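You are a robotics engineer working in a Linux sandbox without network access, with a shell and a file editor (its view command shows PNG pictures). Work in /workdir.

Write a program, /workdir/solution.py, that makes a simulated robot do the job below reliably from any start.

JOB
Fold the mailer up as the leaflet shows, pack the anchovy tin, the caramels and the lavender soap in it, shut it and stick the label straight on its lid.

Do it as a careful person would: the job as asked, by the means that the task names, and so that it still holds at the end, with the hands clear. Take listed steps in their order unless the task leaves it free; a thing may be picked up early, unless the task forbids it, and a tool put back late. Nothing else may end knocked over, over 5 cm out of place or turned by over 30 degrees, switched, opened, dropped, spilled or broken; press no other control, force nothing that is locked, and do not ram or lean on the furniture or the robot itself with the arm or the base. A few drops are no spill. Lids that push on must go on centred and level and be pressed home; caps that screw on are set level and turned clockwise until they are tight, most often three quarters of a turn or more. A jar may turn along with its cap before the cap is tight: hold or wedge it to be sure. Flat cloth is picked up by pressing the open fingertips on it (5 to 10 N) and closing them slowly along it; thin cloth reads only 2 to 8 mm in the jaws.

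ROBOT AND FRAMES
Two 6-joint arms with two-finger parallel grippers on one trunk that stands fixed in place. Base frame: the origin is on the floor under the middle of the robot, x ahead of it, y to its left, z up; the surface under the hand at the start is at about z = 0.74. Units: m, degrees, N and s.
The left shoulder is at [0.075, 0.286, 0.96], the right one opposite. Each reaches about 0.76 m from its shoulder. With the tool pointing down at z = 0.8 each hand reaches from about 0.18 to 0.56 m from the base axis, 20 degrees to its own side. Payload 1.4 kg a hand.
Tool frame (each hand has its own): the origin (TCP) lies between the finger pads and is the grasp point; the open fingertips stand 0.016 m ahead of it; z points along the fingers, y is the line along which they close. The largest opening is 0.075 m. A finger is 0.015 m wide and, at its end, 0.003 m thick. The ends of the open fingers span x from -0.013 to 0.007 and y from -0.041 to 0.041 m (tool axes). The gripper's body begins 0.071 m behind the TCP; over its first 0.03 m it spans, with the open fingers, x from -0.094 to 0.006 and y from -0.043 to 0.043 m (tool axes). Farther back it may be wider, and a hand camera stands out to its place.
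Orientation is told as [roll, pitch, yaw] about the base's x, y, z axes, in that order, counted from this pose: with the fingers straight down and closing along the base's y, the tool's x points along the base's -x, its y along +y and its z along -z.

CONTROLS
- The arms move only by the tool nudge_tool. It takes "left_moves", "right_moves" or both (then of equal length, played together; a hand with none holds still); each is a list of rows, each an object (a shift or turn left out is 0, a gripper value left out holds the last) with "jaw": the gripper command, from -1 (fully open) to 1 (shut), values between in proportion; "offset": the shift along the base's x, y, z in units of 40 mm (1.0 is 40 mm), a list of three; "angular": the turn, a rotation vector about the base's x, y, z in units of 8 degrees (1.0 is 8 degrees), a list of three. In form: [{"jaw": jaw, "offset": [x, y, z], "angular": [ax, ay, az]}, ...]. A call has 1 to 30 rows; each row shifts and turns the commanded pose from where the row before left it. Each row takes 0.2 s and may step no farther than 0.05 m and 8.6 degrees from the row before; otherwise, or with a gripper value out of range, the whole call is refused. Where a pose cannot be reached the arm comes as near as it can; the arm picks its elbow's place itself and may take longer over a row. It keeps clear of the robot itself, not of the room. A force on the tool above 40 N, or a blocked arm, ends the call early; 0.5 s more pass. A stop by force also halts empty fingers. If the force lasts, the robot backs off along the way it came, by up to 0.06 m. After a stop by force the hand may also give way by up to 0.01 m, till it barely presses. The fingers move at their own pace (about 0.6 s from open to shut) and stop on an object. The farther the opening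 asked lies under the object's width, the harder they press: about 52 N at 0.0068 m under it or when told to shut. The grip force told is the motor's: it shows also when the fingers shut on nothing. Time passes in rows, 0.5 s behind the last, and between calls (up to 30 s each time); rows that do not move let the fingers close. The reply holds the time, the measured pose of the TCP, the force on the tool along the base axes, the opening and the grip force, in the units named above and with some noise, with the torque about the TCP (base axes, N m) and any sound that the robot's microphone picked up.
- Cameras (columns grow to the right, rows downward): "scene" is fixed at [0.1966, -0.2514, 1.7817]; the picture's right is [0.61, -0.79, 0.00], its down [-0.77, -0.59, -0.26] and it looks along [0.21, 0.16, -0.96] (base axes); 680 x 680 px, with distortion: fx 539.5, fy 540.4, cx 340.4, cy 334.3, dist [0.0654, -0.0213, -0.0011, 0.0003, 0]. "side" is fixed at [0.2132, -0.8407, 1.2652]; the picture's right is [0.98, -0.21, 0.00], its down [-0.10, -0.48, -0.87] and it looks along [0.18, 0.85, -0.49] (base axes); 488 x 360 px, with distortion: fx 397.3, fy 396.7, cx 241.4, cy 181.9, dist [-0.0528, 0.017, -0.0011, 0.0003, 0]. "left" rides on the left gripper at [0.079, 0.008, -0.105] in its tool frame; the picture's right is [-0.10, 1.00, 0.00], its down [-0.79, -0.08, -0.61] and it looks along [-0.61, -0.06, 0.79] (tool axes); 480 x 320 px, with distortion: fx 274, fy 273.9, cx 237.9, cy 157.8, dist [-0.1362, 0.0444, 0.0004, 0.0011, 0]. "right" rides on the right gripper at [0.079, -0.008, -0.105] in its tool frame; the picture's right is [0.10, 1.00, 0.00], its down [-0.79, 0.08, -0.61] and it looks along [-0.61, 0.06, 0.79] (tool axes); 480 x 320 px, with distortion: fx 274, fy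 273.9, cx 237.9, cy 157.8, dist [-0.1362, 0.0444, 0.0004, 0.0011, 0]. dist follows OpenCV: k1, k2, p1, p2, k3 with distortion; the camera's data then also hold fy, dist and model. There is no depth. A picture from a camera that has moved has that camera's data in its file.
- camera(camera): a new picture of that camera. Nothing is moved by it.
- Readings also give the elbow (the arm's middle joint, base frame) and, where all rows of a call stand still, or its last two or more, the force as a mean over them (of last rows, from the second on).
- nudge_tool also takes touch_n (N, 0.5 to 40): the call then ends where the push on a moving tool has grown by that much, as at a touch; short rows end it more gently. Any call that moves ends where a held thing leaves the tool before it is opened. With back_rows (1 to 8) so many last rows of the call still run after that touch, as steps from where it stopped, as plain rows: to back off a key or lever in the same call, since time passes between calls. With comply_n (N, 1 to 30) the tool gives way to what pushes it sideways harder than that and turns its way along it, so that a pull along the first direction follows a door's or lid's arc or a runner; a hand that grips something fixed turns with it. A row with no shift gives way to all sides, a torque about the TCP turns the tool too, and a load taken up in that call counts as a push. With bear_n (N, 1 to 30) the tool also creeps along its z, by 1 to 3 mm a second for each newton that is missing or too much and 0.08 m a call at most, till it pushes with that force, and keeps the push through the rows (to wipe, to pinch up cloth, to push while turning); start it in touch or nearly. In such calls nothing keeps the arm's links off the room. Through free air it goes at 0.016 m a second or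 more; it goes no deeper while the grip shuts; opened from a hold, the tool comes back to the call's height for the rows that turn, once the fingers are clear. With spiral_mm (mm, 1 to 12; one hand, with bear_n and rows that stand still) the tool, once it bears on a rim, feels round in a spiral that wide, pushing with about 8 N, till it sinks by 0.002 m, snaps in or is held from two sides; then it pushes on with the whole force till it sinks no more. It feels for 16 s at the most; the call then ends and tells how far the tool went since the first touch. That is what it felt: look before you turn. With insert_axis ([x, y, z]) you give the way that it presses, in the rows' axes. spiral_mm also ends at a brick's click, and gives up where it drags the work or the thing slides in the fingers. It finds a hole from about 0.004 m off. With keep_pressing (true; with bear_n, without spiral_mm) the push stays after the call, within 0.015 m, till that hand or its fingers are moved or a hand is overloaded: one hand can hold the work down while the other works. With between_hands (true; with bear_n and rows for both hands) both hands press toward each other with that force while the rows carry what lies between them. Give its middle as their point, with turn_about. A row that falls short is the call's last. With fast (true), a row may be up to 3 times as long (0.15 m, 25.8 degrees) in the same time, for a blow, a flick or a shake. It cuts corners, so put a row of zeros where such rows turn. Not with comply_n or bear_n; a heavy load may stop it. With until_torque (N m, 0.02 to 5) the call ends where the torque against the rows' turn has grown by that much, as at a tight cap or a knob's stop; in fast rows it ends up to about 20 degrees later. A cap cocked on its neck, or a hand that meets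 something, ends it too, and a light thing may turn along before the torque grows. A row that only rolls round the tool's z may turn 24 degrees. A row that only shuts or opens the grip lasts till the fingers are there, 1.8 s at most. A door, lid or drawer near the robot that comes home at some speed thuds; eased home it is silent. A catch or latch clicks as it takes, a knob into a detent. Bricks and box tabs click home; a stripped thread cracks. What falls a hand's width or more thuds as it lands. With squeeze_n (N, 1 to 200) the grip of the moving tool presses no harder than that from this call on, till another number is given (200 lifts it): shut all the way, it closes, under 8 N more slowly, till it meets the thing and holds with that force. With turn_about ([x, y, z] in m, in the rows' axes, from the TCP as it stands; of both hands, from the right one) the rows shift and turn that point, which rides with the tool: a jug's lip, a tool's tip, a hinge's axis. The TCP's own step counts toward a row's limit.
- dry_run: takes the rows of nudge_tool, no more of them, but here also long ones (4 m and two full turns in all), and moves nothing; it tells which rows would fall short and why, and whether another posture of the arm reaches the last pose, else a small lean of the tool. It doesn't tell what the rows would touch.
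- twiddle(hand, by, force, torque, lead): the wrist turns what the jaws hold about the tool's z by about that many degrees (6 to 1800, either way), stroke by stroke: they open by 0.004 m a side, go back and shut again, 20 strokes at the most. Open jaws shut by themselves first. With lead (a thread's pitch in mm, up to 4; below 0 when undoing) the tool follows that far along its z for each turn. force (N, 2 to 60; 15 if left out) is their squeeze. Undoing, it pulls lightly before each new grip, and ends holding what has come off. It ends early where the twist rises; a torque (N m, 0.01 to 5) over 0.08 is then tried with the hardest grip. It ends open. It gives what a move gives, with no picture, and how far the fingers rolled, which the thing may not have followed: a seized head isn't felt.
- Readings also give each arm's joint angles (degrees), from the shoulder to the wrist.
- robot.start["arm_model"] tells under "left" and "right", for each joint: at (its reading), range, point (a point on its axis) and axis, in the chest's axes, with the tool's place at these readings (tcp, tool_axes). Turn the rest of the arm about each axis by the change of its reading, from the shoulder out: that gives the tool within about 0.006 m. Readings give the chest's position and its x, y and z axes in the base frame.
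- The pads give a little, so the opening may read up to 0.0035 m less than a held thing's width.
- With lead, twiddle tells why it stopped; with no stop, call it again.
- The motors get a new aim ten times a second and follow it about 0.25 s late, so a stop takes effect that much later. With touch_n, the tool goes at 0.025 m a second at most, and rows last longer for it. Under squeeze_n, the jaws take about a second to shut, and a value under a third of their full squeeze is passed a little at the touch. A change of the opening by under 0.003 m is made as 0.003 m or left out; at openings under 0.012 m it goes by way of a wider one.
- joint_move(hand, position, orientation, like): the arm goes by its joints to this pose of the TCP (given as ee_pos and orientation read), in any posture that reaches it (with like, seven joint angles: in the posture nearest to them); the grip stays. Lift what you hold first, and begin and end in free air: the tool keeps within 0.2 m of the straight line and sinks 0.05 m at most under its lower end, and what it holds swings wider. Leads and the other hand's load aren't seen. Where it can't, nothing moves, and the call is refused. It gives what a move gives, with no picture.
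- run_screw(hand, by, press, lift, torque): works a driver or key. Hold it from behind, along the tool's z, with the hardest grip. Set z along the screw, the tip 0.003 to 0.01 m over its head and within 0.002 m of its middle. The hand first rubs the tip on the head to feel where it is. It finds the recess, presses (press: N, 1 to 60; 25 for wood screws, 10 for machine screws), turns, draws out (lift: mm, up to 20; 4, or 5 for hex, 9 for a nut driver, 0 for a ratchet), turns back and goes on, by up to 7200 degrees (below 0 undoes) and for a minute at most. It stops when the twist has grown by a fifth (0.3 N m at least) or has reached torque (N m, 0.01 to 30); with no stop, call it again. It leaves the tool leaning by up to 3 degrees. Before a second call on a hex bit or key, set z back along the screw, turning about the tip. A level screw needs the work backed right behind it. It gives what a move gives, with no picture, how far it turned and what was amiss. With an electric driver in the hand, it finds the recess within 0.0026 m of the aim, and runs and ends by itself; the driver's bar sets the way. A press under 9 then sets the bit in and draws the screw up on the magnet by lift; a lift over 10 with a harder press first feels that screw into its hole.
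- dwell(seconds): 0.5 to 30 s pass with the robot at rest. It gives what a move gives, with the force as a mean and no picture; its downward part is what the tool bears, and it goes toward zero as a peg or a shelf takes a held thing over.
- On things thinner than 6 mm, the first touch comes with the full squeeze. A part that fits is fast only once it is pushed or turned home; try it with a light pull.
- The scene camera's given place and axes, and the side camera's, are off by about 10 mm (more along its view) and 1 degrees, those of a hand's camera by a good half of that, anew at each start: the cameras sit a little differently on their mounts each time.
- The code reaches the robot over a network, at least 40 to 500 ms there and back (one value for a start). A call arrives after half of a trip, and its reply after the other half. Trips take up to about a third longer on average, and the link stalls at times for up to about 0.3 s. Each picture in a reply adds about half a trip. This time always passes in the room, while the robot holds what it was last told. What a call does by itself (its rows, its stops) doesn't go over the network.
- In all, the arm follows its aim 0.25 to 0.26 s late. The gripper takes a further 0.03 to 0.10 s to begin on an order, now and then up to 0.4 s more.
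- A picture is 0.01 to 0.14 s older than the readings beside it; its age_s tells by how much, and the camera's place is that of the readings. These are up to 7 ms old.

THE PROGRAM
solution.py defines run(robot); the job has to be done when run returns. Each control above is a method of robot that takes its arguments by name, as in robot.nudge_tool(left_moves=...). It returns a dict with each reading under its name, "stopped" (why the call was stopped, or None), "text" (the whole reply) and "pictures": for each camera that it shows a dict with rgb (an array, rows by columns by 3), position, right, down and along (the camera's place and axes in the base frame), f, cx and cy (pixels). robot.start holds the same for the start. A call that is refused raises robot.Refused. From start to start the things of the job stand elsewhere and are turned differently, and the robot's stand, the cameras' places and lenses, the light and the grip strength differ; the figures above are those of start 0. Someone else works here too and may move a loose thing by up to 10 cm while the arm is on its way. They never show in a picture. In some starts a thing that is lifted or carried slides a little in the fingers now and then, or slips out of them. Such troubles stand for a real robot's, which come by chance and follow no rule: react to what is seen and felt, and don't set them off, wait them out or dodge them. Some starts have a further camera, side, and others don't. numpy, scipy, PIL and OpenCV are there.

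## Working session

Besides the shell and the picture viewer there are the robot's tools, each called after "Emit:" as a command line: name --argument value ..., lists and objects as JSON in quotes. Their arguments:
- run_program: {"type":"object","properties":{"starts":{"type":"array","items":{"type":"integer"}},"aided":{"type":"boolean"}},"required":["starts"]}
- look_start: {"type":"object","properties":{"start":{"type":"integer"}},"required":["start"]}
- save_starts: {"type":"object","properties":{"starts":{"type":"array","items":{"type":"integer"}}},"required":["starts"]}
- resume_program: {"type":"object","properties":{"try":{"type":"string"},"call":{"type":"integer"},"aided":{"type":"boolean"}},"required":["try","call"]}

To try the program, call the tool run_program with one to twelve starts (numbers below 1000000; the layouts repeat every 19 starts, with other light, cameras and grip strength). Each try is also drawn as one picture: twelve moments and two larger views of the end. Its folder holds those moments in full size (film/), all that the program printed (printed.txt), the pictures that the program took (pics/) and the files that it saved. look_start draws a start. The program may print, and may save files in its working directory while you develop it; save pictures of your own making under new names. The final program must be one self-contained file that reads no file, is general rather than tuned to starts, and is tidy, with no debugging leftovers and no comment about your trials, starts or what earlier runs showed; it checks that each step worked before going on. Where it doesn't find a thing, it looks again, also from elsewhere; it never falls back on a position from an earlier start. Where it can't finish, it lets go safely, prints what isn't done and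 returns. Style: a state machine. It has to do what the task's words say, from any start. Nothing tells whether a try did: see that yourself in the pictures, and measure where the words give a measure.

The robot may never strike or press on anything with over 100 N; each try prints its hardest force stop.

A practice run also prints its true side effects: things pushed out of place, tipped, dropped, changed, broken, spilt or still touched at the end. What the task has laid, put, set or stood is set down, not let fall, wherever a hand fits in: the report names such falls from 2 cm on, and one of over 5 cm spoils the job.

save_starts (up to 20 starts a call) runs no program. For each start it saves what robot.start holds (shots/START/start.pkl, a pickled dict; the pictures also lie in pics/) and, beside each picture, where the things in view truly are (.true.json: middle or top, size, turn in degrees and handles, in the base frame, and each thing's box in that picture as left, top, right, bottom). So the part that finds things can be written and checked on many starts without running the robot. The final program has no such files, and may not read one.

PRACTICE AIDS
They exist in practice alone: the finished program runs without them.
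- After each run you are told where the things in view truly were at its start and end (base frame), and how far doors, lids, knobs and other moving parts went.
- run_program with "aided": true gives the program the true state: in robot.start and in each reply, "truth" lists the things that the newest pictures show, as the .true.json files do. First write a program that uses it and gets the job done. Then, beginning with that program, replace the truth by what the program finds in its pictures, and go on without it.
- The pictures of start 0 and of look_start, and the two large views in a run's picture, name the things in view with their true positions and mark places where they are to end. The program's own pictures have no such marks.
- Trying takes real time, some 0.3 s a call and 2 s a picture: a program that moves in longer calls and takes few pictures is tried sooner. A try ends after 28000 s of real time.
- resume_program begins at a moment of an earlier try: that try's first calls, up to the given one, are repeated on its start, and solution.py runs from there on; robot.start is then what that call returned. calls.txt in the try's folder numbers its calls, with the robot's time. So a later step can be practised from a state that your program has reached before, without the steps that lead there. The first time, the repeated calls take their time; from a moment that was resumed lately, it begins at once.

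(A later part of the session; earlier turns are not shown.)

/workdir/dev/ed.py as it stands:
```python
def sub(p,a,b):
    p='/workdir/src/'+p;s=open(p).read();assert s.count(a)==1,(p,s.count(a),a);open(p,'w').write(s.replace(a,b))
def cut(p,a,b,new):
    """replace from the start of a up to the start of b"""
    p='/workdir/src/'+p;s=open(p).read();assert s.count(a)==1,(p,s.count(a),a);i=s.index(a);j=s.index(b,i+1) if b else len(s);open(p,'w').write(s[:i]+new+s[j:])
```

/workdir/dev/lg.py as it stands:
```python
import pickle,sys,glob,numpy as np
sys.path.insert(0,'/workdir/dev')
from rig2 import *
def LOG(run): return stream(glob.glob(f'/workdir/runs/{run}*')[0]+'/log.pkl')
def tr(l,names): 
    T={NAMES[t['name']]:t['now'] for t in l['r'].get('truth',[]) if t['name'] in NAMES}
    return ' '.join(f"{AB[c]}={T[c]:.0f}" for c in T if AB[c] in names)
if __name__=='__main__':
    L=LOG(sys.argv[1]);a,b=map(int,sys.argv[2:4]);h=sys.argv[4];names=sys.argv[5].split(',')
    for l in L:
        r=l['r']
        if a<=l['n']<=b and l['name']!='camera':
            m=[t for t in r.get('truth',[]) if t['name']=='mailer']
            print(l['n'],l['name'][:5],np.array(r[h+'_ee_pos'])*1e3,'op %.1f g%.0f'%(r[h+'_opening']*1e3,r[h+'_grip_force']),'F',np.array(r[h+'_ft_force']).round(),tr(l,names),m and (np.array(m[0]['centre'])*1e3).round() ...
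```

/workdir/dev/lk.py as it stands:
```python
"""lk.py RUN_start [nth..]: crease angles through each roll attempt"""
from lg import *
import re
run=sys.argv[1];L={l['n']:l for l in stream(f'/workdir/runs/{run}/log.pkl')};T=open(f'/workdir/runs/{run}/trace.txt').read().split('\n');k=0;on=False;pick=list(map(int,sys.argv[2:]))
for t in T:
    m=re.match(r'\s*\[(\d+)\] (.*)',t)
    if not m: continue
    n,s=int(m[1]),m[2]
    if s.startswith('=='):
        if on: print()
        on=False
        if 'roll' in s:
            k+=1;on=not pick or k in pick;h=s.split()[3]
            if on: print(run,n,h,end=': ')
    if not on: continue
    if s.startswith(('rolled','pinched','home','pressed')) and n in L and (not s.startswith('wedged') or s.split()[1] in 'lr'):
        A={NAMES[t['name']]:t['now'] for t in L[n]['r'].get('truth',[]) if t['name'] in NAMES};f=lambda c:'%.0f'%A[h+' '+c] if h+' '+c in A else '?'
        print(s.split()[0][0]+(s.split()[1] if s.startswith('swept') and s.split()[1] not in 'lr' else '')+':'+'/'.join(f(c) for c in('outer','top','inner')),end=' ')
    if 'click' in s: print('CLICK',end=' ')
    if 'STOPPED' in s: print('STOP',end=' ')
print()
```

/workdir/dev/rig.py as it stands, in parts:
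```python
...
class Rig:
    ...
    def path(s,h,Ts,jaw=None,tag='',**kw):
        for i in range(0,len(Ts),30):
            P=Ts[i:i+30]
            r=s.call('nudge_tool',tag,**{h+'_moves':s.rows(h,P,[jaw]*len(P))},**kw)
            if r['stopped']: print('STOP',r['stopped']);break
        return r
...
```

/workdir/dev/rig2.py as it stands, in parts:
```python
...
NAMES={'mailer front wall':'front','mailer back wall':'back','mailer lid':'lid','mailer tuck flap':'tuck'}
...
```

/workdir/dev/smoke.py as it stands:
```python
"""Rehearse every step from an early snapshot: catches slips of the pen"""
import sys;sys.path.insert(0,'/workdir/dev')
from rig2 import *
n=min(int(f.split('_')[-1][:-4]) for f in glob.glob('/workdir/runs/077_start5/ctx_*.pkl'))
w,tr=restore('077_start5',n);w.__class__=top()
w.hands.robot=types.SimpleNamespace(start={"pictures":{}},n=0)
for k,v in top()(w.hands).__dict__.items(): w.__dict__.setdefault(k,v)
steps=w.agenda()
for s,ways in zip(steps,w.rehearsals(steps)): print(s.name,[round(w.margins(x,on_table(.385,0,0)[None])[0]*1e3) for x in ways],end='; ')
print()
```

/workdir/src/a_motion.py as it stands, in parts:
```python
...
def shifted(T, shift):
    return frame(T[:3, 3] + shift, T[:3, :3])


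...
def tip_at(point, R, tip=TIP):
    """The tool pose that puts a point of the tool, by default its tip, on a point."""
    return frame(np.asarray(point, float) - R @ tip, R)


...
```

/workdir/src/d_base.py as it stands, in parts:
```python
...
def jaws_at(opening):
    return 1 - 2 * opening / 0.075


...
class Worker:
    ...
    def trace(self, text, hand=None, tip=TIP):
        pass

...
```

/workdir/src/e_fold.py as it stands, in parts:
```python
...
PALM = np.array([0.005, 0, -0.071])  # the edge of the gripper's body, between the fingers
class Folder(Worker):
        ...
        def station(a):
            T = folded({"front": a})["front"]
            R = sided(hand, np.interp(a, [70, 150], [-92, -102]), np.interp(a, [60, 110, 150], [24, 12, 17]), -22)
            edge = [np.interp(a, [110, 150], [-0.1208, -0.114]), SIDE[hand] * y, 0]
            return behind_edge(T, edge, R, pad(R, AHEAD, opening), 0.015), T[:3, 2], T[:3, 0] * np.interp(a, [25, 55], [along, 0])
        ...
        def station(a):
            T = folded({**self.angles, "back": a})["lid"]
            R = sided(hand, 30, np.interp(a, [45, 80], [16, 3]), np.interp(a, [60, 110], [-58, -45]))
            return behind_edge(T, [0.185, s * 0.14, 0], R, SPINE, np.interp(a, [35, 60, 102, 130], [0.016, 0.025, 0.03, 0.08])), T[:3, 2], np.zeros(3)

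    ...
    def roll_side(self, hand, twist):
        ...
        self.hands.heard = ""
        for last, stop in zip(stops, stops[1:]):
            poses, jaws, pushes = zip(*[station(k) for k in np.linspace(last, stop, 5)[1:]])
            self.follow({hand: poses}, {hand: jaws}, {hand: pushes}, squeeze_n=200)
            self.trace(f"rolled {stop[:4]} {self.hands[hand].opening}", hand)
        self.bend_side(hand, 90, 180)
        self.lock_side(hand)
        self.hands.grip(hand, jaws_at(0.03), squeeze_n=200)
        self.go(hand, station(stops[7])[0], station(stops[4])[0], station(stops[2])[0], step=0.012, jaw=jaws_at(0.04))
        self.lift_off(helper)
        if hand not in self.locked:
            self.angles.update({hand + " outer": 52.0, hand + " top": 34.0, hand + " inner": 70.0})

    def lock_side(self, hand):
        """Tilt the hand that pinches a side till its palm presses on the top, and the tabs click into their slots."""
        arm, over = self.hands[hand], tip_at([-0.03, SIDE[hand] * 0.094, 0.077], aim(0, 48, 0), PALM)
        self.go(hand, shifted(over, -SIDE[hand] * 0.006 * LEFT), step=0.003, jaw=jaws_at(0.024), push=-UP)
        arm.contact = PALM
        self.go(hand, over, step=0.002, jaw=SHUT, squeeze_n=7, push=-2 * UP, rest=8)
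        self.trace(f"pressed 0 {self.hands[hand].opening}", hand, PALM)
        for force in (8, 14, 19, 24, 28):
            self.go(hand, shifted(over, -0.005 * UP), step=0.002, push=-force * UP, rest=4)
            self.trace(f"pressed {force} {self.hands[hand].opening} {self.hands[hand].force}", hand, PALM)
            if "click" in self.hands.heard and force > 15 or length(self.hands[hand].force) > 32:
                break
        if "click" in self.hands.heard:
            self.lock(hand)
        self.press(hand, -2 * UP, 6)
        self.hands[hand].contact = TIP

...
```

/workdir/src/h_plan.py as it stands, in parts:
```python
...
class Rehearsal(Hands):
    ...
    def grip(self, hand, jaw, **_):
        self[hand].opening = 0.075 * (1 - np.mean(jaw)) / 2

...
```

```bash
cd /workdir; grep -E "drawn|pressed|pinched|SEE mailer" runs/082_start5/trace.txt | cut -c1-200; python dev/lg.py 082_start5 553 585 right RT,RI,F,B 2>&1 | cut -c1-130;python dev/lg.py 082_start5 553 559 left F,B,LFE,LBE 2>&1 | cut -c1-130
```

```text
  [554] SEE mailer  384 -1 y0.9 err -7 6 0.9 F=82(81) B=76(75) LFE=86(84) LBE=86(84) LW=4(5) RFE=84 RBE=84 RO=37 RT=15 RI=16(28) 0.2s
  [557] drawn l [ -4.3 101.4  54.5] miss [ 5.3 -0.4  3.5] felt [  1.3  -0.4 -18. ]
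  [561] SEE mailer  383 -1 y1.0 err -8 6 1.0 F=88(87) B=89(92) LW=4(-1) RT=14(1) RI=15(28) 0.2s
  [577] pressed 0 0.0172 r [-37.5 -91.2  77.3] miss [ 7.5 -2.8 -0.3] felt [ 4.2 -0.7 -3.6]
  [578] pressed 8 0.0138 [-7.8  1.7 21.5] r [-37.4 -93.1  76.5] miss [ 7.4 -0.9 -4.5] felt [  6.1   0.6 -13.2]
  [579] pressed 14 0.01 [-9.8  1.3 27.3] r [-37.8 -94.5  75.3] miss [ 7.8  0.5 -3.3] felt [  6.2   1.1 -20.3]
  [580] pressed 19 0.0086 [-7.1  0.5 28.7] r [-39.3 -96.2  71.8] miss [9.3 2.2 0.2] felt [  5.5   0.9 -24. ]
  [581] pressed 24 0.0086 [-7.  -0.2 34.1] r [-40.5 -97.5  70.7] miss [10.5  3.5  1.3] felt [  5.4   1.  -28.7]
  [596] SEE mailer  389 -0 y2.3 err -7 6 1.3 F=85(84) B=86 L=-3 RO=52(52) RT=31(33) RI=73(79) 0.3s
  [596] SEE mailer  389 -0 y2.3 err -7 6 1.3 LFE=86(82) RT=43(33) RI=70(79) 0.3s
555 nudge [ 315.2 -264.   916. ] op 30.4 g0 F [ 0.  1. -2.] F=81 B=75 RI=28 [391.  -7. 742.] 
556 nudge [ 315.4 -264.1  916.2] op 30.4 g0 F [ 1.  0. -3.] F=81 B=76 RI=28 [391.  -7. 742.] 
557 nudge [ 315.7 -264.2  916.7] op 30.4 g0 F [ 1.  1. -3.] F=87 B=92 RI=28 [391.  -7. 741.] 
558 joint [ 315.8 -264.2  916.8] op 30.4 g0 F [ 0.  0. -2.] F=87 B=92 RI=28 [391.  -7. 741.] 
559 nudge [ 378.9 -241.9  810. ] op 75.0 g0 F [1. 0. 2.] RI=28 RT=1 F=87 B=92 [391.  -7. 741.] 
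562 nudge [ 380.2 -206.7  791.7] op 75.0 g0 F [ 0. -2.  2.] RI=28 RT=2 F=87 [391.  -7. 741.] 
563 nudge [ 379.9 -184.2  802. ] op 55.0 g0 F [ 6. -3. -2.] RI=28 RT=1 [391.  -7. 741.] 
564 nudge [ 380.9 -156.3  811.4] op 54.8 g0 F [ 5. -2. -3.] RT=2 RI=28 [391.  -7. 741.] 
565 nudge [ 380.4 -129.5  810.2] op 54.8 g0 F [ 0. -5.  5.] RT=6 RI=38 [391.  -7. 741.] 
566 nudge [ 380.2 -118.6  809.3] op 42.8 g0 F [ 2. -6.  4.] RT=10 RI=48 [391.  -7. 741.] 
567 nudge [ 380.2 -110.2  809.6] op 25.2 g2 F [ 0. -6.  9.] RT=20 RI=59 [391.  -7. 741.] 
568 nudge [ 380.5 -107.3  810. ] op 19.4 g4 F [-1. -1.  2.] RT=24 RI=80 [392.  -5. 741.] ['stopped in row 4 (right hand): the held
569 nudge [ 380.6 -107.4  809.6] op 19.2 g2 F [-4. -6.  8.] RT=24 RI=79 [392.  -5. 741.] 
570 nudge [ 384.  -104.7  798.9] op 16.4 g3 F [-0. -0.  1.] RT=25 RI=127 [392.  -5. 741.] ['stopped in row 4 (right hand): the hel
571 nudge [ 383.3 -104.2  798.6] op 16.4 g3 F [-4. -5.  7.] RT=24 RI=127 [392.  -5. 741.] 
572 nudge [ 385.9 -100.1  785.9] op 20.6 g2 F [-5. -4.  5.] RI=134 RT=22 [392.  -5. 741.] 
573 nudge [391.8 -95.6 772.2] op 27.2 g2 F [-6. -4.  6.] RI=134 RT=23 [392.  -5. 741.] 
574 nudge [400.8 -93.2 758.7] op 33.6 g1 F [-4. -2.  5.] RI=132 RT=20 B=92 [392.  -5. 741.] 
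575 nudge [407.7 -98.6 765. ] op 23.2 g3 F [-0. -1.  1.] RI=130 RT=34 B=92 [393.  -5. 741.] ['stopped in row 5 (right hand): the h
576 nudge [408.4 -98.7 764.9] op 23.2 g3 F [-1. -0.  5.] RI=130 RT=34 B=92 [393.  -5. 741.] 
577 nudge [ 412.6 -102.4  765.1] op 17.2 g6 F [0. 4. 0.] RI=127 RT=42 B=92 [395.  -6. 742.] 
578 nudge [ 412.5 -104.9  763.7] op 13.8 g5 F [-8.  2. 22.] RI=125 RT=48 [395.  -6. 741.] 
579 nudge [ 412.3 -107.   762.7] op 10.0 g5 F [-10.   1.  27.] RI=122 RT=57 [395.  -6. 741.] 
580 nudge [ 410.3 -109.   758.8] op 8.6 g25 F [-7.  0. 29.] RI=120 RT=59 [395.  -6. 741.] 
581 nudge [ 408.8 -110.6  757.6] op 8.6 g25 F [-7. -0. 34.] RI=120 RT=60 [395.  -6. 741.] 
582 nudge [ 413.6 -106.7  763.5] op 8.6 g25 F [-9. -0. 18.] RI=120 RT=60 [395.  -6. 741.] 
583 nudge [ 418.4 -101.2  765. ] op 29.6 g0 F [-6.  1. 10.] RI=106 RT=56 B=91 [396.  -6. 741.] 
584 nudge [ 384.4 -159.   810. ] op 39.6 g0 F [-1.  2. -4.] RT=33 RI=79 [396.  -6. 742.] 
585 nudge [ 383.3 -159.1  810.1] op 39.6 g0 F [-1.  2. -3.] RT=33 RI=79 [396.  -6. 742.] 
555 nudge [391.   85.7 824.6] op 73.8 g0 F [-2.  0.  6.] LBE=89 LFE=84 F=81 B=75 [391.  -7. 742.] 
556 nudge [389.1  86.6 820.4] op 73.6 g0 F [-2.  2. 15.] LFE=84 LBE=90 F=81 B=76 [391.  -7. 742.] 
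557 nudge [386.3  88.  812.7] op 43.6 g0 F [-7.  1. 20.] LFE=84 LBE=87 F=87 B=92 [391.  -7. 741.] 
558 joint [386.3  88.  812.7] op 43.6 g0 F [-7.  1. 19.] LFE=84 LBE=87 F=87 B=92 [391.  -7. 741.] 
559 nudge [386.3  88.  812.7] op 43.6 g0 F [-7.  2. 19.] LFE=84 LBE=87 F=87 B=92 [391.  -7. 741.] 
```

```bash
cd /workdir; for r in 075_start5 075_start2 076_start5 076_start9 076_start0 076_start2; do python dev/lk.py $r | cut -c1-250; done; sed -n '/def roll_side/,/def lock(/p' old/src_q/e_fold.py; python dev/lg.py 077_start9 684 706 left LT,LI,LO | cut -c1-110
```

```text
076_start5 560 right: r:53/1/28 r:72/2/28 r:90/5/34 r:90/13/47 r:90/32/54 STOP r:90/48/75 r:90/60/76 r:90/65/88 r:89/63/91 r:89/62/94 p:90/62/118 STOP 
076_start5 616 right: r:51/34/72 r:51/34/72 r:58/34/72 r:72/34/72 r:80/33/87 STOP r:88/24/119 r:90/28/126 r:89/31/124 r:89/32/122 r:89/32/123 p:90/57/123 STOP 
076_start5 673 right: r:51/32/75 r:51/32/75 r:58/32/75 r:72/32/75 r:79/26/93 STOP r:87/20/121 r:90/24/133 r:90/25/132 r:90/25/129 r:90/26/129 p:90/57/123 STOP 
076_start9 635 right: r:51/5/21 r:72/5/21 r:90/10/26 r:90/18/35 r:90/46/38 r:90/75/35 r:90/99/35 r:90/100/50 r:90/99/52 r:90/99/52 p:90/73/107 CLICK h:90/94/87 
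076_start9 743 left: h:?/?/24 r:52/1/24 r:72/2/26 r:90/5/32 r:90/12/42 r:90/33/49 r:90/58/52 STOP r:90/99/47 r:90/99/53 r:90/99/54 r:90/99/57 p:90/72/108 CLICK h:90/93/87 

076_start0 674 right: r:52/1/24 r:72/1/24 r:90/4/28 r:90/11/39 r:90/28/47 STOP r:90/51/44 STOP r:90/89/43 r:90/92/50 r:90/92/57 r:90/92/60 p:90/69/111 
076_start0 780 left: h:?/?/22 r:51/5/22 r:70/5/23 r:90/8/26 r:90/16/36 r:90/33/42 r:90/59/44 r:90/91/40 r:90/99/48 r:90/99/52 r:90/98/56 p:90/71/109 

076_start2 707 right: r:51/6/21 r:72/6/21 r:90/8/25 r:90/17/36 r:90/38/40 STOP r:90/60/37 r:91/65/50 r:90/65/84 r:90/63/91 r:90/62/93 p:90/63/116 STOP 
076_start2 763 right: r:50/35/72 r:50/35/72 r:60/35/72 r:72/35/72 r:79/34/84 STOP r:87/27/111 r:89/42/114 r:89/44/113 r:89/44/112 r:89/44/111 p:90/57/122 STOP STOP 
076_start2 821 right: r:51/32/73 r:51/32/73 r:58/32/72 r:69/32/72 r:77/29/90 r:87/1/119 STOP r:90/30/129 r:90/33/125 r:89/35/119 r:89/35/120 p:90/57/122 STOP 
    def roll_side(self, hand, twist):
        """One open finger turns the inner wall over while the other backs the outer wall, till the first rests on the top."""
        s, helper = SIDE[hand], OTHER[hand]
        # For each stop: the place of each fingertip outward and up (mm), and the push outward and up (N).
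        stops = [[172, 64, 211, 25, 0, 0], [150, 76, 189, 37, -0.7, 0.3], [122, 85, 161, 46, -1.2, 0.1], [92, 85, 131, 46, -2.2, -1.2],
                 [86, 80, 116, 50, -2.5, -2.6], [85, 71, 103, 48, -2.5, -4.5], [85, 64, 100, 42, -2.5, -6]]

        def station(stop):
            lead, trail = np.array([[-8, s * stop[0], stop[1]], [-8, s * stop[2], stop[3]]]) / 1000
            R = rx(-s * np.degrees(np.arctan2(stop[1] - stop[3], stop[2] - stop[0]))) @ aim(0, 24, 0)
            return tip_at((lead + trail) / 2, R), jaws_at(min(0.075, length(lead - trail))), [0, s * stop[4], stop[5]]

        if helper in self.locked:
            self.press_side(helper, twist, 20)
        else:
            self.draw_ears(helper, twist)
        first = station(stops[0])[0]
        self.approach(hand, shifted(first, [0, s * 0.035, 0.02]), 0.05, OPEN)
        self.go(hand, first, rest=1, free=True)
        for last, stop in zip(stops, stops[1:]):
            poses, jaws, pushes = zip(*[station(k) for k in np.linspace(last, stop, 5)[1:]])
            self.follow({hand: poses}, {hand: jaws}, {hand: pushes}, squeeze_n=200)
            self.trace(f"rolled {stop[:4]} {self.hands[hand].opening}", hand)
        self.lift_off(helper)
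        self.lock_side(hand)
        self.press(hand, -2 * UP, 4)
        self.hands.grip(hand, jaws_at(0.045))
        self.go(hand, station(stops[3])[0], station(stops[1])[0], step=0.012)
        if hand not in self.locked:
            self.angles.update({hand + " outer": 52.0, hand + " top": 34.0, hand + " inner": 70.0})

    def lock_side(self, hand):
        """While a hand presses on the top of a side, the other sweeps the inner wall down till its tabs click into their slots."""
        s, helper = SIDE[hand], OTHER[hand]

        def against(roll):
            T = self.bend_side(hand, 90, roll)
            return tip_at(place(T, [-0.008, s * 0.215, -0.003]), sided(helper, 0, 26, -25)), T[:3, 2]

        def push(out, down):
            pushes = {helper: s * out * LEFT, hand: -s * (1 + 0.25 * down + 0.4 * out) * LEFT - down * UP}
            self.hands.follow({h: [self.hands[h].goal] * 5 for h in HANDS}, pushes={h: self.box[:3, :3] @ p for h, p in pushes.items()})
            self.trace(f"swept {out}", helper)
            self.trace(f"wedged {down}", hand)

        poses, normals = zip(*[against(roll) for roll in np.linspace(85, 180, 17)])
        self.bend_side(hand, 90, 120)
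        self.holder, self.hands.heard = hand, ""
        self.reach(helper, shifted(poses[0], 0.005 * UP), 0.1, SHUT)
        self.trace("wedged", hand)
        self.follow({helper: poses}, pushes={helper: np.array(normals) * np.linspace(0, 3, 17)[:, None]})
        self.trace("swept", helper)
        self.bend_side(hand, 90, 180)
        for out, down in ((6, 6), (10, 8), (7, 14), (2, 6), (3, 20), (5, 6), (15, 7), (9, 12), (2, 8), (4, 26)):
            push(out, down)
            if "click" in self.hands.heard:
                self.lock(hand)
                push(1, 20)
                break
        push(0, 6)
        self.go(helper, shifted(poses[-1], -s * 0.03 * LEFT), shifted(poses[0], [0, -s * 0.05, 0.03]), step=0.015)

    def lock(self, side):
684 nudge [393.8 177.5 805.6] op 55.0 g0 F [ 5.  2. -3.] LI=23 LT=4 LO=52 [401.   0. 741.] 
685 nudge [390.4 149.8 814.4] op 55.0 g0 F [ 5.  2. -3.] LT=5 LI=23 LO=72 [401.   0. 741.] 
686 nudge [386.4 120.3 813.7] op 54.7 g0 F [1. 4. 4.] LT=10 LO=90 LI=29 [401.   0. 741.] 
687 nudge [386.5 114.3 813.9] op 42.5 g0 F [-2.  8.  7.] LT=17 LO=90 LI=36 [401.   0. 741.] 
688 nudge [386.1 106.9 810.4] op 29.8 g1 F [-1.  3.  9.] LT=40 LO=90 LI=39 [401.   0. 741.] 
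689 nudge [386.3 104.2 805. ] op 27.8 g6 F [ 0.  2. 12.] LT=57 LO=90 LI=39 [401.   0. 741.] 
690 nudge [386.2 104.3 805.1] op 27.8 g6 F [-0.  4. 10.] LT=57 LO=90 LI=39 [401.   0. 741.] 
691 nudge [386.1 104.1 805.1] op 27.8 g6 F [-1.  3. 10.] LT=57 LO=90 LI=39 [401.   0. 741.] 
692 joint [386.1 104.1 805.1] op 27.8 g6 F [-0.  2. 10.] LT=57 LO=90 LI=39 [401.   0. 741.] 
693 nudge [386.1 104.1 805.1] op 27.6 g5 F [-0.  3.  9.] LT=57 LO=90 LI=39 [401.  -1. 741.] 
694 nudge [386.4 106.7 798.4] op 27.4 g4 F [-0.  3.  6.] LI=63 LT=98 LO=89 [403.   2. 741.] 
695 nudge [386.1 106.4 798.6] op 27.4 g4 F [-0.  4.  6.] LI=63 LT=98 LO=89 [403.   2. 741.] 
696 nudge [386.1 106.4 798.1] op 27.6 g4 F [0. 7. 9.] LI=63 LT=98 LO=89 [404.   3. 741.] 
697 nudge [385.9 107.1 795.9] op 27.8 g6 F [ 1.  6. 15.] LI=64 LT=98 LO=89 [404.   3. 741.] 
698 nudge [386.5 107.1 797.7] op 28.1 g6 F [1. 4. 6.] LI=64 LT=98 LO=89 [404.   3. 741.] 
699 nudge [383.4 107.4 793.7] op 28.3 g8 F [ 1.  6. 17.] LI=64 LT=98 LO=89 [404.   3. 741.] 
700 nudge [386.3 106.9 797.3] op 28.3 g8 F [-1.  5.  6.] LI=64 LT=98 LO=89 [404.   3. 741.] 
701 nudge [387.1 107.9 797.6] op 28.3 g9 F [ 0. 10.  8.] LI=64 LT=97 LO=89 [408.   6. 741.] 
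702 nudge [387.  108.8 796.4] op 28.3 g8 F [ 2.  7. 11.] LI=64 LT=97 LO=89 [408.   6. 742.] 
703 nudge [387.7 109.1 796.7] op 28.3 g9 F [1. 5. 8.] LI=65 LT=97 LO=89 [408.   6. 742.] 
704 nudge [382.8 109.7 791.6] op 28.8 g11 F [ 1.  5. 23.] LI=64 LT=97 LO=89 [408.   6. 741.] 
705 nudge [387.8 109.2 797.1] op 28.8 g10 F [2. 3. 4.] LI=64 LT=97 LO=89 [408.   6. 742.] 
706 nudge [387.7 109.  797.5] op 28.3 g7 F [4. 3. 4.] LT=98 LO=88 LI=39 [408.   5. 741.] Traceback (most recent call last):
  File "/workdir/dev/lk.py", line 4, in <module>
    run=sys.argv[1];L={l['n']:l for l in stream(f'/workdir/runs/{run}/log.pkl')};T=open(f'/workdir/runs/{run}/trace.txt').read().split('\n');k=0;on=False;pick=list(map(int,sys.argv[2:]))
                                                                                   ~~~~^^^^^^^^^^^^^^^^^^^^^^^^^^^^^^^^^^
FileNotFoundError: [Errno 2] No such file or directory: '/workdir/runs/075_start5/trace.txt'
Traceback (most recent call last):
  File "/workdir/dev/lk.py", line 4, in <module>
    run=sys.argv[1];L={l['n']:l for l in stream(f'/workdir/runs/{run}/log.pkl')};T=open(f'/workdir/runs/{run}/trace.txt').read().split('\n');k=0;on=False;pick=list(map(int,sys.argv[2:]))
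                                                                                   ~~~~^^^^^^^^^^^^^^^^^^^^^^^^^^^^^^^^^^
FileNotFoundError: [Errno 2] No such file or directory: '/workdir/runs/075_start2/trace.txt'
```

```bash
cd /workdir; for s in 2 5 6 7; do python dev/lk.py 077_start$s | cut -c1-200; done; python dev/lg.py 077_start5 563 584 right RT,RI,RO,B | cut -c1-110; grep rolled runs/077_start5/trace.txt | head -6 | cut -c1-130;  grep rolled runs/076_start9/trace.txt | head -10 | cut -c1-130; grep rolled runs/082_start5/trace.txt | cut -c1-130
```

```text
077_start2 750 right: r:52/4/23 r:72/4/23 r:90/9/30 r:90/17/38 r:90/39/40 r:90/46/41 STOP 
077_start2 796 right: r:84/46/71 r:84/46/70 r:83/45/70 r:83/45/70 r:83/46/81 r:83/42/88 STOP STOP 
077_start2 917 right: 
077_start5 549 right: r:52/1/28 r:72/2/28 r:90/6/35 r:90/15/48 r:90/31/52 r:90/35/53 
077_start5 598 right: r:51/35/71 r:51/35/71 r:57/35/71 r:70/35/71 STOP r:78/9/108 r:80/-5/121 STOP 
077_start5 649 right: r:40/8/72 r:53/8/74 r:67/12/81 r:74/13/87 r:82/12/110 r:84/-1/122 
077_start6 607 right: 
077_start6 636 right: r:51/3/25 r:71/4/25 r:90/5/26 r:90/13/39 r:90/25/47 r:90/30/48 
077_start6 686 right: r:49/35/71 r:49/35/71 r:46/35/71 r:78/35/71 STOP r:77/22/91 r:79/8/106 STOP 
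077_start7 618 right: 
077_start7 647 right: r:53/2/25 r:73/2/25 r:90/6/30 r:90/12/41 r:90/28/50 r:90/29/53 STOP 
077_start7 697 right: r:50/36/72 r:50/36/72 r:70/36/72 r:84/35/72 r:90/31/72 r:90/31/72 STOP STOP 
563 nudge [ 382.8 -184.5  803.1] op 55.0 g0 F [ 4. -3. -3.] RI=28 RT=1 RO=52 [393.  -8. 741.] 
564 nudge [ 382.5 -156.5  810.5] op 54.8 g0 F [ 5. -3. -4.] RT=2 RI=28 RO=72 [393.  -8. 741.] 
565 nudge [ 381.  -127.8  808.8] op 54.8 g0 F [-1. -3.  5.] RT=6 RO=90 RI=35 [393.  -8. 741.] 
566 nudge [ 381.  -120.2  807.5] op 42.0 g0 F [-5. -6.  6.] RT=15 RO=90 RI=48 [393.  -8. 741.] 
567 nudge [ 382.3 -112.9  804.3] op 29.2 g1 F [ 1. -4.  8.] RT=31 RO=90 RI=52 [393.  -8. 741.] 
568 nudge [ 383.3 -113.   800.9] op 27.6 g7 F [-1. -4. 11.] RT=35 RO=90 RI=53 [393.  -8. 741.] 
569 nudge [ 383.3 -113.   800.9] op 27.6 g7 F [-1. -5. 13.] RT=35 RO=90 RI=53 [393.  -8. 741.] 
570 nudge [ 383.4 -112.8  801. ] op 27.6 g6 F [ 0. -3. 11.] RT=35 RO=90 RI=53 [393.  -7. 741.] 
571 nudge [ 383.4 -112.8  801. ] op 27.6 g6 F [ 0. -4. 11.] RT=35 RO=90 RI=53 [393.  -7. 741.] 
572 joint [ 383.4 -112.8  801. ] op 27.6 g6 F [-1. -3. 10.] RT=35 RO=90 RI=53 [393.  -7. 741.] 
573 nudge [ 383.5 -112.6  800.9] op 27.4 g5 F [-1. -4. 10.] RT=35 RI=53 RO=90 B=79 [393.  -7. 741.] 
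574 nudge [ 383.  -114.5  794.1] op 27.2 g4 F [ 1. -2.  7.] RT=54 RI=105 RO=89 B=79 [394.  -8. 741.] 
575 nudge [ 382.6 -114.1  794.6] op 27.2 g3 F [ 1. -4.  7.] RT=54 RI=110 RO=89 B=80 [394.  -9. 741.] 
576 nudge [ 382.2 -114.   794.3] op 27.2 g5 F [ 0. -6. 11.] RT=55 RI=114 RO=90 B=81 [394.  -9. 741.] 
577 nudge [ 382.3 -114.2  792.6] op 27.8 g8 F [ 1. -6. 15.] RI=117 RT=56 RO=90 B=81 [394.  -9. 741.] 
578 nudge [ 382.9 -113.7  793.4] op 27.8 g8 F [-1. -3.  6.] RI=120 RT=56 RO=90 B=82 [394.  -9. 742.] 
579 nudge [ 379.1 -114.8  790. ] op 28.4 g10 F [ 0. -4. 19.] RI=120 RT=57 RO=90 B=82 [394.  -9. 741.] 
580 nudge [ 382.9 -113.1  793. ] op 28.4 g10 F [-1. -4.  6.] RI=120 RT=58 RO=90 B=82 [394.  -9. 742.] 
581 nudge [ 382.4 -112.7  793.2] op 28.2 g10 F [-0. -7.  7.] RI=120 RT=60 RO=90 B=82 [394.  -9. 742.] 
582 nudge [ 382.4 -113.8  792.1] op 28.2 g10 F [ 1. -7. 12.] RI=119 RT=60 RO=90 B=82 [395.  -9. 742.] 
583 nudge [ 383.  -114.   792.6] op 28.0 g9 F [ 1. -3. 10.] RI=119 RT=61 RO=90 B=82 [395.  -9. 742.] 
584 nudge [ 378.  -115.3  787.4] op 28.8 g12 F [ 1. -4. 22.] RI=117 RT=62 RO=90 B=82 [395.  -9. 742.] 
  [563] rolled [150, 76, 189, 37] 0.055 r [  -6.6 -167.5   58.3] miss [-1.4 -2.  -1.8] felt [-0.2  0.   0.1]
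  [564] rolled [122, 85, 161, 46] 0.0548 r [  -7.4 -139.    66.3] miss [-0.6 -2.5 -0.8] felt [-0.2  0.6 -0.4]
  [565] rolled [92, 85, 131, 46] 0.0548 r [  -9.1 -109.9   65.5] miss [ 1.1 -1.6  0. ] felt [ 0.1  1.8 -1.4]
  [566] rolled [86, 80, 116, 50] 0.042 r [  -9.4 -102.3   64.1] miss [1.4 1.3 0.9] felt [ 0.9  4.2 -4.4]
  [567] rolled [85, 71, 103, 48] 0.0292 r [ -9.5 -92.2  62.6] miss [ 1.5 -1.8 -3.1] felt [ 1.4  3.9 -6.6]
  [568] rolled [85, 64, 100, 42] 0.0276 r [ -8.9 -91.9  60.3] miss [ 0.9 -0.6 -7.3] felt [  2.    6.  -10.2]
  [649] rolled [150, 76, 189, 37] 0.055 r [  -7.4 -169.6   57. ] miss [-0.6  0.1 -0.5] felt [ 0.7  1.9 -1.2]
  [650] rolled [122, 85, 161, 46] 0.055 r [  -7.9 -139.3   65.9] miss [-0.1 -2.2 -0.4] felt [-0.6  0.1  0.1]
  [651] rolled [92, 85, 131, 46] 0.055 r [ -11.9 -109.9   64.5] miss [ 3.9 -1.6  1. ] felt [ 0.   1.4 -1.1]
  [652] rolled [86, 80, 116, 50] 0.0427 r [ -10.7 -103.2   64. ] miss [2.7 2.2 1. ] felt [ 1.5  5.3 -5.2]
  [653] rolled [84, 73, 102, 55] 0.0257 r [-10.3 -92.8  62.7] miss [ 2.3 -0.2  1.3] felt [ 0.8  3.4 -5.6]
  [654] rolled [84, 64, 100, 53] 0.0197 r [ -9.4 -92.   59.6] miss [ 1.4 -0.  -1.1] felt [ 0.9  4.1 -8.7]
  [655] rolled [83, 54, 100, 48] 0.017 r [ -8.6 -90.9  55.3] miss [ 0.6 -0.6 -4.3] felt [ 1.6  3.7 -9.1]
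  [656] rolled [78, 41, 100, 38] 0.0206 r [ -5.5 -88.6  45.2] miss [-2.5 -0.4 -5.7] felt [ 0.9  1.9 -6.5]
  [657] rolled [72, 26, 101, 26] 0.0274 r [ -2.8 -85.9  32.6] miss [-5.2 -0.6 -6.6] felt [ 0.6  0.8 -5.6]
  [658] rolled [68, 14, 101, 14] 0.0343 r [ -0.1 -82.8  21.2] miss [-7.9 -1.7 -7.2] felt [ 0.4  0.8 -5.2]
  [563] rolled [150, 76, 189, 37] 0.055 r [  -8.4 -167.8   57.1] miss [ 0.4 -1.7 -0.6] felt [ 0.2  0.5 -0.3]
  [564] rolled [122, 85, 161, 46] 0.0548 r [  -7.7 -139.4   67. ] miss [-0.3 -2.1 -1.5] felt [-0.1  0.4  0.4]
  [565] rolled [92, 85, 131, 46] 0.0548 r [  -8.3 -112.2   66.9] miss [ 0.3  0.7 -1.4] felt [ 1.   4.  -3.2]
  [566] rolled [86, 80, 116, 50] 0.0428 r [  -8.3 -101.2   66.4] miss [ 0.3  0.2 -1.4] felt [ 1.3  4.6 -5.4]
  [567] rolled [84, 73, 102, 55] 0.0252 r [ -8.1 -92.8  67.7] miss [ 0.1 -0.2 -3.7] felt [ 2.2  5.8 -8.6]
  [569] rolled [84, 64, 100, 53] 0.0192 r [ -7.  -91.1  65.5] miss [ 1.  -0.9 -7. ] felt [  3.1   5.8 -10.6]
  [571] rolled [83, 54, 100, 48] 0.0164 r [ -2.9 -89.8  52.8] miss [ 0.9 -1.7 -1.8] felt [-0.   2.1 -4.3]
  [572] rolled [78, 41, 100, 38] 0.0206 r [  0.1 -87.4  38.4] miss [ 5.9 -1.6  1.1] felt [ 1.8  1.5 -6.5]
  [573] rolled [72, 26, 101, 26] 0.0272 r [  6.3 -84.1  23.8] miss [ 9.7 -2.4  2.2] felt [ 2.1 -0.2 -4.4]
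  [574] rolled [68, 14, 101, 14] 0.0336 r [ 15.6 -81.9  10.8] miss [ 9.4 -2.6  3.2] felt [ 2.8 -0.4 -4.8]
```

```bash
cd /workdir; python dev/lg.py 075_start5 630 657 right RT,RI,RO | cut -c1-110; python dev/lg.py 048_start5 372 396 right RT,RI,RO | cut -c1-110
```

```text
631 nudge [ 339.1 -143.4  915.6] op 29.6 g0 F [ 0.  2. -2.] RI=28 [412. 116. 741.] 
632 nudge [ 339.2 -143.4  915.7] op 29.6 g0 F [ 0.  1. -3.] RI=28 [412. 116. 741.] 
633 nudge [ 339.4 -143.5  915.8] op 29.6 g0 F [ 1.  2. -2.] RI=28 [412. 116. 741.] 
634 joint [ 339.4 -143.5  915.9] op 29.6 g0 F [-0.  1. -2.] RI=28 [412. 116. 741.] 
635 nudge [ 405.  -123.   808.2] op 75.0 g0 F [-1.  1.  3.] RI=28 RT=4 [412. 116. 741.] 
638 nudge [402.5 -84.6 789.1] op 75.0 g0 F [-4. -2.  4.] RI=28 RT=4 RO=40 [412. 116. 741.] 
639 nudge [405.4 -62.1 799.8] op 55.0 g0 F [-2. -2. -4.] RI=28 RT=4 RO=52 [412. 116. 741.] 
640 nudge [404.4 -34.3 808.1] op 55.0 g0 F [ 0. -2. -4.] RT=4 RI=29 RO=72 [412. 116. 741.] 
641 nudge [405.7  -3.3 813.1] op 55.0 g0 F [-3. -4.  4.] RT=5 RI=31 RO=90 [412. 116. 741.] 
642 nudge [405.7   3.4 808.3] op 52.0 g0 F [-4. -6.  5.] RT=12 RI=44 RO=90 [412. 116. 741.] 
643 nudge [405.6   8.2 802.9] op 49.2 g0 F [-5. -6.  6.] RT=24 RO=90 RI=56 [412. 116. 741.] 
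644 nudge [406.4  18.6 794. ] op 39.2 g1 F [-5. -4.  5.] RT=51 RO=90 RI=63 [412. 116. 741.] 
645 nudge [406.2  25.2 790.4] op 36.4 g1 F [-4. -5.  4.] RT=67 RI=65 RO=90 [412. 116. 741.] 
646 nudge [405.6  25.7 781.8] op 34.6 g0 F [-5. -5.  3.] RI=67 RO=88 RT=80 [412. 116. 741.] 
647 nudge [405.5  23.1 779.4] op 26.0 g1 F [-5. -6.  4.] RI=75 RO=88 RT=83 [412. 116. 741.] 
648 nudge [406.8  16.4 781.3] op 8.4 g52 F [-0. -0. -3.] RI=107 RO=90 RT=73 [413. 117. 742.] 
649 nudge [403.5  12.8 780.7] op 18.4 g0 F [-1. -1. -4.] RO=90 RI=106 RT=73 [413. 117. 741.] 
650 nudge [403.5  12.8 780.9] op 18.4 g0 F [-1. -0. -3.] RO=90 RI=106 RT=73 [413. 117. 741.] 
651 nudge [404.4  15.6 782.8] op 9.2 g8 F [-2. -1. -0.] RI=107 RO=90 RT=73 [413. 116. 742.] 
652 nudge [403.9  14.8 781.9] op 9.2 g8 F [1. 2. 1.] RI=107 RO=90 RT=73 [413. 116. 742.] 
653 nudge [403.   14.2 779.6] op 9.2 g10 F [ 0.  1. 14.] RI=104 RO=90 RT=76 [413. 116. 741.] 
654 nudge [402.1  13.5 771.1] op 9.6 g11 F [-0.  1. 17.] RI=100 RO=90 RT=81 [413. 116. 741.] ['heard: click, c
655 nudge [403.7  15.9 771.6] op 9.2 g9 F [-1. -0.  4.] RO=90 RI=100 RT=81 [413. 116. 741.] 
656 nudge [404.3  15.  771.5] op 18.4 g0 F [0. 1. 2.] RO=90 RI=99 RT=80 [413. 116. 741.] 
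657 nudge [404.2  14.8 771.3] op 35.2 g0 F [1. 2. 1.] RO=90 RI=99 RT=80 [413. 116. 741.] 
389 nudge [ 362.6 -102.1  765.3] op 23.4 g12 F [-2. -2.  0.] RI=81 RO=90 RT=84 [381. -11. 742.] 
390 nudge [ 363.8 -102.8  774.5] op 22.4 g1 F [ 0.  1. -3.] RI=81 RO=89 RT=85 [382. -11. 745.] 
391 nudge [ 363.8 -109.   773.7] op 9.4 g6 F [4. 5. 0.] RO=90 RI=110 RT=70 [382. -10. 744.] 
392 nudge [ 361.2 -110.3  770.6] op 9.4 g6 F [ 4.  4. -1.] RO=90 RI=109 RT=71 [381. -11. 742.] 
393 nudge [ 358.5 -110.9  769.2] op 9.6 g6 F [2. 2. 1.] RO=90 RI=109 RT=71 [380. -11. 742.] 
394 nudge [ 357.2 -111.4  768.9] op 9.6 g6 F [2. 0. 7.] RO=90 RI=109 RT=71 [379. -11. 741.] 
395 nudge [ 357.2 -111.8  756.4] op 9.8 g8 F [ 1.  1. 13.] RO=90 RI=100 RT=80 [379. -11. 741.] ['heard: click,
396 nudge [ 359.  -110.4  756.9] op 9.6 g6 F [-1.  1.  0.] RO=90 RI=100 RT=80 [379. -11. 741.] 
```

```bash
cd /workdir; ls old old/* src_v1; grep -rn "211, 25" --include=*.py . | cut -c1-220; ls -d runs/075*; for s in $(ls -d runs/075* | sed 's/runs\///'); do python - <<EOF
import sys;sys.path.insert(0,'dev')
from lg import *
L=LOG('$s');o=[];last=None
for l in L:
    T={NAMES[t['name']]:t['now'] for t in l['r'].get('truth',[]) if t['name'] in NAMES}
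    if T.get('right outer',0)>60 and 'right top' in T and 'right inner' in T and T['right top']+T['right inner']>33 and l['name']=='nudge_tool':
        o.append('%d:%.0f/%.0f/%.0f@%.0f'%(l['n'],T['right outer'],T['right top'],T['right inner'],l['r']['right_opening']*1e3))
print('$s',' '.join(o[:16]))
EOF
done
```

```text
old/d_fold.py
old/e_pack.py
old/f_lid.py

old:
d_fold.py
e_pack.py
f_lid.py
src_q

old/src_q:
a_motion.py
b_mailer.py
c_room.py
c_sight.py
d_base.py
e_fold.py
f_pack.py
g_lid.py
h_plan.py
z_job.py

src_v1:
a_motion.py
b_mailer.py
c_room.py
d_fold.py
e_pack.py
f_lid.py
./src/e_fold.py:344:        stops = [[172, 64, 211, 25, 0, 0, -8, 24], [150, 76, 189, 37, -0.7, 0.3, -8, 24], [122, 85, 161, 46, -1.2, 0.1, -8, 24],
./src_v1/d_fold.py:370:        stops = [[172, 64, 211, 25, 0, 0], [150, 76, 189, 37, -0.7, 0.3], [122, 85, 161, 46, -1.2, 0.1],
./old/src_q/e_fold.py:341:        stops = [[172, 64, 211, 25, 0, 0], [150, 76, 189, 37, -0.7, 0.3], [122, 85, 161, 46, -1.2, 0.1], [92, 85, 131, 46, -2.2, -1.2],
./old/d_fold.py:370:        stops = [[172, 64, 211, 25, 0, 0], [150, 76, 189, 37, -0.7, 0.3], [122, 85, 161, 46, -1.2, 0.1],
runs/075_start0
runs/075_start2
runs/075_start5
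075_start0 
075_start2 725:90/9/25@55 726:90/20/35@52 727:90/43/36@49 728:90/66/41@38 729:90/70/63@36 730:90/70/76@33 731:90/71/85@28 732:90/69/111@8 733:90/66/107@19 734:90/66/107@19 735:90/68/112@9 736:90/68/112@9 737:90/68/112@9 738:90/68/112@9 739:90/68/112@9 740:90/68/112@9
075_start5 641:90/5/31@55 642:90/12/44@52 643:90/24/56@49 644:90/51/63@39 645:90/67/65@36 646:88/80/67@35 647:88/83/75@26 648:90/73/107@8 649:90/73/106@18 650:90/73/106@18 651:90/73/107@9 652:90/73/107@9 653:90/76/104@9 654:90/81/100@10 655:90/81/100@9 656:90/80/99@18
```

```bash
cd /workdir; python - <<'EOF'
import sys; sys.path.insert(0,'dev')
from ed import *
cut('e_fold.py','''                 [92, 85, 131, 46, -2.2''','''        def station(stop):''','''                 [92, 85, 131, 46, -2.2, -1.2, -8, 24], [86, 79, 120, 47, -2.5, -2, -8, 24], [78, 70, 108, 47, -2.5, -3.5, -8, 26],
                 [72, 57, 100, 43, -2, -3.5, -6, 28], [72, 43, 100, 37, -1, -3, 2, 32], [74, 30, 101, 30, 0, -2, 18, 40]]

''')
cut('e_fold.py','''        arm, over = self.hands[hand], tip_at([-0.03''','''        self.trace(f"pressed 0''','''        arm, over = self.hands[hand], tip_at([-0.028, SIDE[hand] * 0.094, 0.081], aim(0, 48, 0), PALM)
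        self.go(hand, shifted(over, -SIDE[hand] * 0.007 * LEFT), step=0.004, jaw=jaws_at(0.028), push=-UP)
        arm.contact = PALM
        self.go(hand, over, step=0.002, jaw=SHUT, squeeze_n=30, rest=6)
        self.trace(f"pinched {arm.opening}", hand, PALM)
        self.hands.grip(hand, jaws_at(0.016), squeeze_n=200)
        self.hands.grip(hand, SHUT, squeeze_n=5)
''')
sub('e_fold.py','''shifted(over, -0.005 * UP), step=0.002, push=-force''','''shifted(over, -0.008 * UP), step=0.002, push=-force''')
sub('e_fold.py','''station(stops[7])[0], station(stops[4])[0], station(stops[2])[0]''','''station(stops[6])[0], station(stops[3])[0], station(stops[2])[0]''')
EOF
python dev/smoke.py | cut -c1-20
```

```text
crease the front and
```

Emit:
resume_program --try "077_start5" --call 549 --aided true

```text
start 5: the program ran to its end; ended at 971 s after 45 calls; force stops 0; side effects: none; picture: runs/083_start5/film.png
truly, at the start (base frame, m): mailer middle [0.387, -0.059, 0.741], turned -102.0 degrees; anchovy tin middle [0.393, 0.273, 0.749], turned -74.0 degrees; mailer inside top [0.391, -0.06, 0.743], turned -102.0 degrees; caramels middle [0.613, 0.199, 0.749], turned 107.0 degrees; lavender soap middle [0.326, -0.37, 0.749], turned 77.0 degrees; label middle [0.448, -0.416, 0.815], turned -95.0 degrees; mailer left front ear middle [0.326, 0.078, 0.741], turned to -0.0 degrees (shut 90.0, open 0.0); mailer front wall middle [0.299, -0.04, 0.741], turned to 0.0 degrees (shut 90.0, open 0.0); mailer left outer wall middle [0.415, 0.068, 0.741], turned to -0.0 degrees (shut 90.0, open 0.0); mailer right front ear middle [0.274, -0.159, 0.741], turned to -0.0 degrees (shut 90.0, open 0.0); mailer left wall top middle [0.422, 0.102, 0.741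], turned to 0.0 degrees (shut 90.0, open 0.0); mailer right outer wall middle [0.359, -0.186, 0.741], turned to -0.0 degrees (shut 90.0, open 0.0); mailer right wall top middle [0.352, -0.22, 0.741], turned to 0.0 degrees (shut 90.0, open 0.0); mailer left inner wall middle [0.429, 0.135, 0.741], turned to 0.0 degrees (shut 90.0, open 0.0); mailer right inner wall middle [0.345, -0.254, 0.741], turned to 0.0 degrees (shut 90.0, open 0.0); mailer right back ear middle [0.448, -0.197, 0.741], turned to 0.0 degrees (shut 90.0, open 0.0)
truly, at the end (base frame, m): mailer middle [0.4, -0.01, 0.741], turned -86.0 degrees; anchovy tin middle [0.344, 0.448, 0.749], turned -74.0 degrees; mailer inside top [0.404, -0.01, 0.743], turned -86.0 degrees; caramels middle [0.613, 0.199, 0.749], turned 107.0 degrees; lavender soap middle [0.326, -0.37, 0.749], turned 77.0 degrees; label middle [0.448, -0.416, 0.815], turned -95.0 degrees; mailer right wall top middle [0.41, -0.147, 0.795], turned to 36.0 degrees (shut 90.0, open 0.0); mailer left inner wall middle [0.385, 0.188, 0.742], turned to 0.2 degrees (shut 90.0, open 0.0); mailer right inner wall middle [0.408, -0.118, 0.808], turned to 72.7 degrees (shut 90.0, open 0.0); mailer left lid wing middle [0.462, 0.105, 0.862], turned to -1.0 degrees (shut 90.0, open 0.0); mailer left wall top middle [0.387, 0.154, 0.742], turned to 0.4 degrees (shut 90.0, open 0.0); mailer right front ear middle [0.37, -0.111, 0.775], turned to 83.3 degrees (shut 90.0, open 0.0); mailer left front ear middle [0.355, 0.084, 0.775], turned to 83.8 degrees (shut 90.0, open 0.0); mailer right outer wall middle [0.408, -0.128, 0.766], turned to 51.7 degrees (shut 90.0, open 0.0); mailer left outer wall middle [0.39, 0.119, 0.742], turned to 0.1 degrees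 (shut 90.0, open 0.0); mailer right lid wing middle [0.479, -0.115, 0.862], turned to -1.5 degrees (shut 90.0, open 0.0)
truly, parts that move: mailer left front ear turns from 90 (shut) to 0 (open) degrees: -0 at the start, -0 to 83.9 on the way, 83.8 at the end; mailer front wall turns from 90 (shut) to 0 (open) degrees: 0 at the start, 0 to 82.6 on the way, 82.6 at the end; mailer left outer wall turns from 90 (shut) to 0 (open) degrees: -0 at the start, -0 to 0.1 on the way, 0.1 at the end; mailer right front ear turns from 90 (shut) to 0 (open) degrees: -0 at the start, -0 to 90.3 on the way, 83.3 at the end; mailer left wall top turns from 90 (shut) to 0 (open) degrees: 0 at the start, 0 to 0.4 on the way, 0.4 at the end; mailer right outer wall turns from 90 (shut) to 0 (open) degrees: -0 at the start, -0 to 90.5 on the way, 51.7 at the end; mailer right wall top turns from 90 (shut) to 0 (open) degrees: 0 at the start, 0 to 65.2 on the way, 36 at the end; mailer left inner wall turns from 90 (shut) to 0 (open) degrees: 0 at the start, 0 to 0.2 on the way, 0.2 at the end
```

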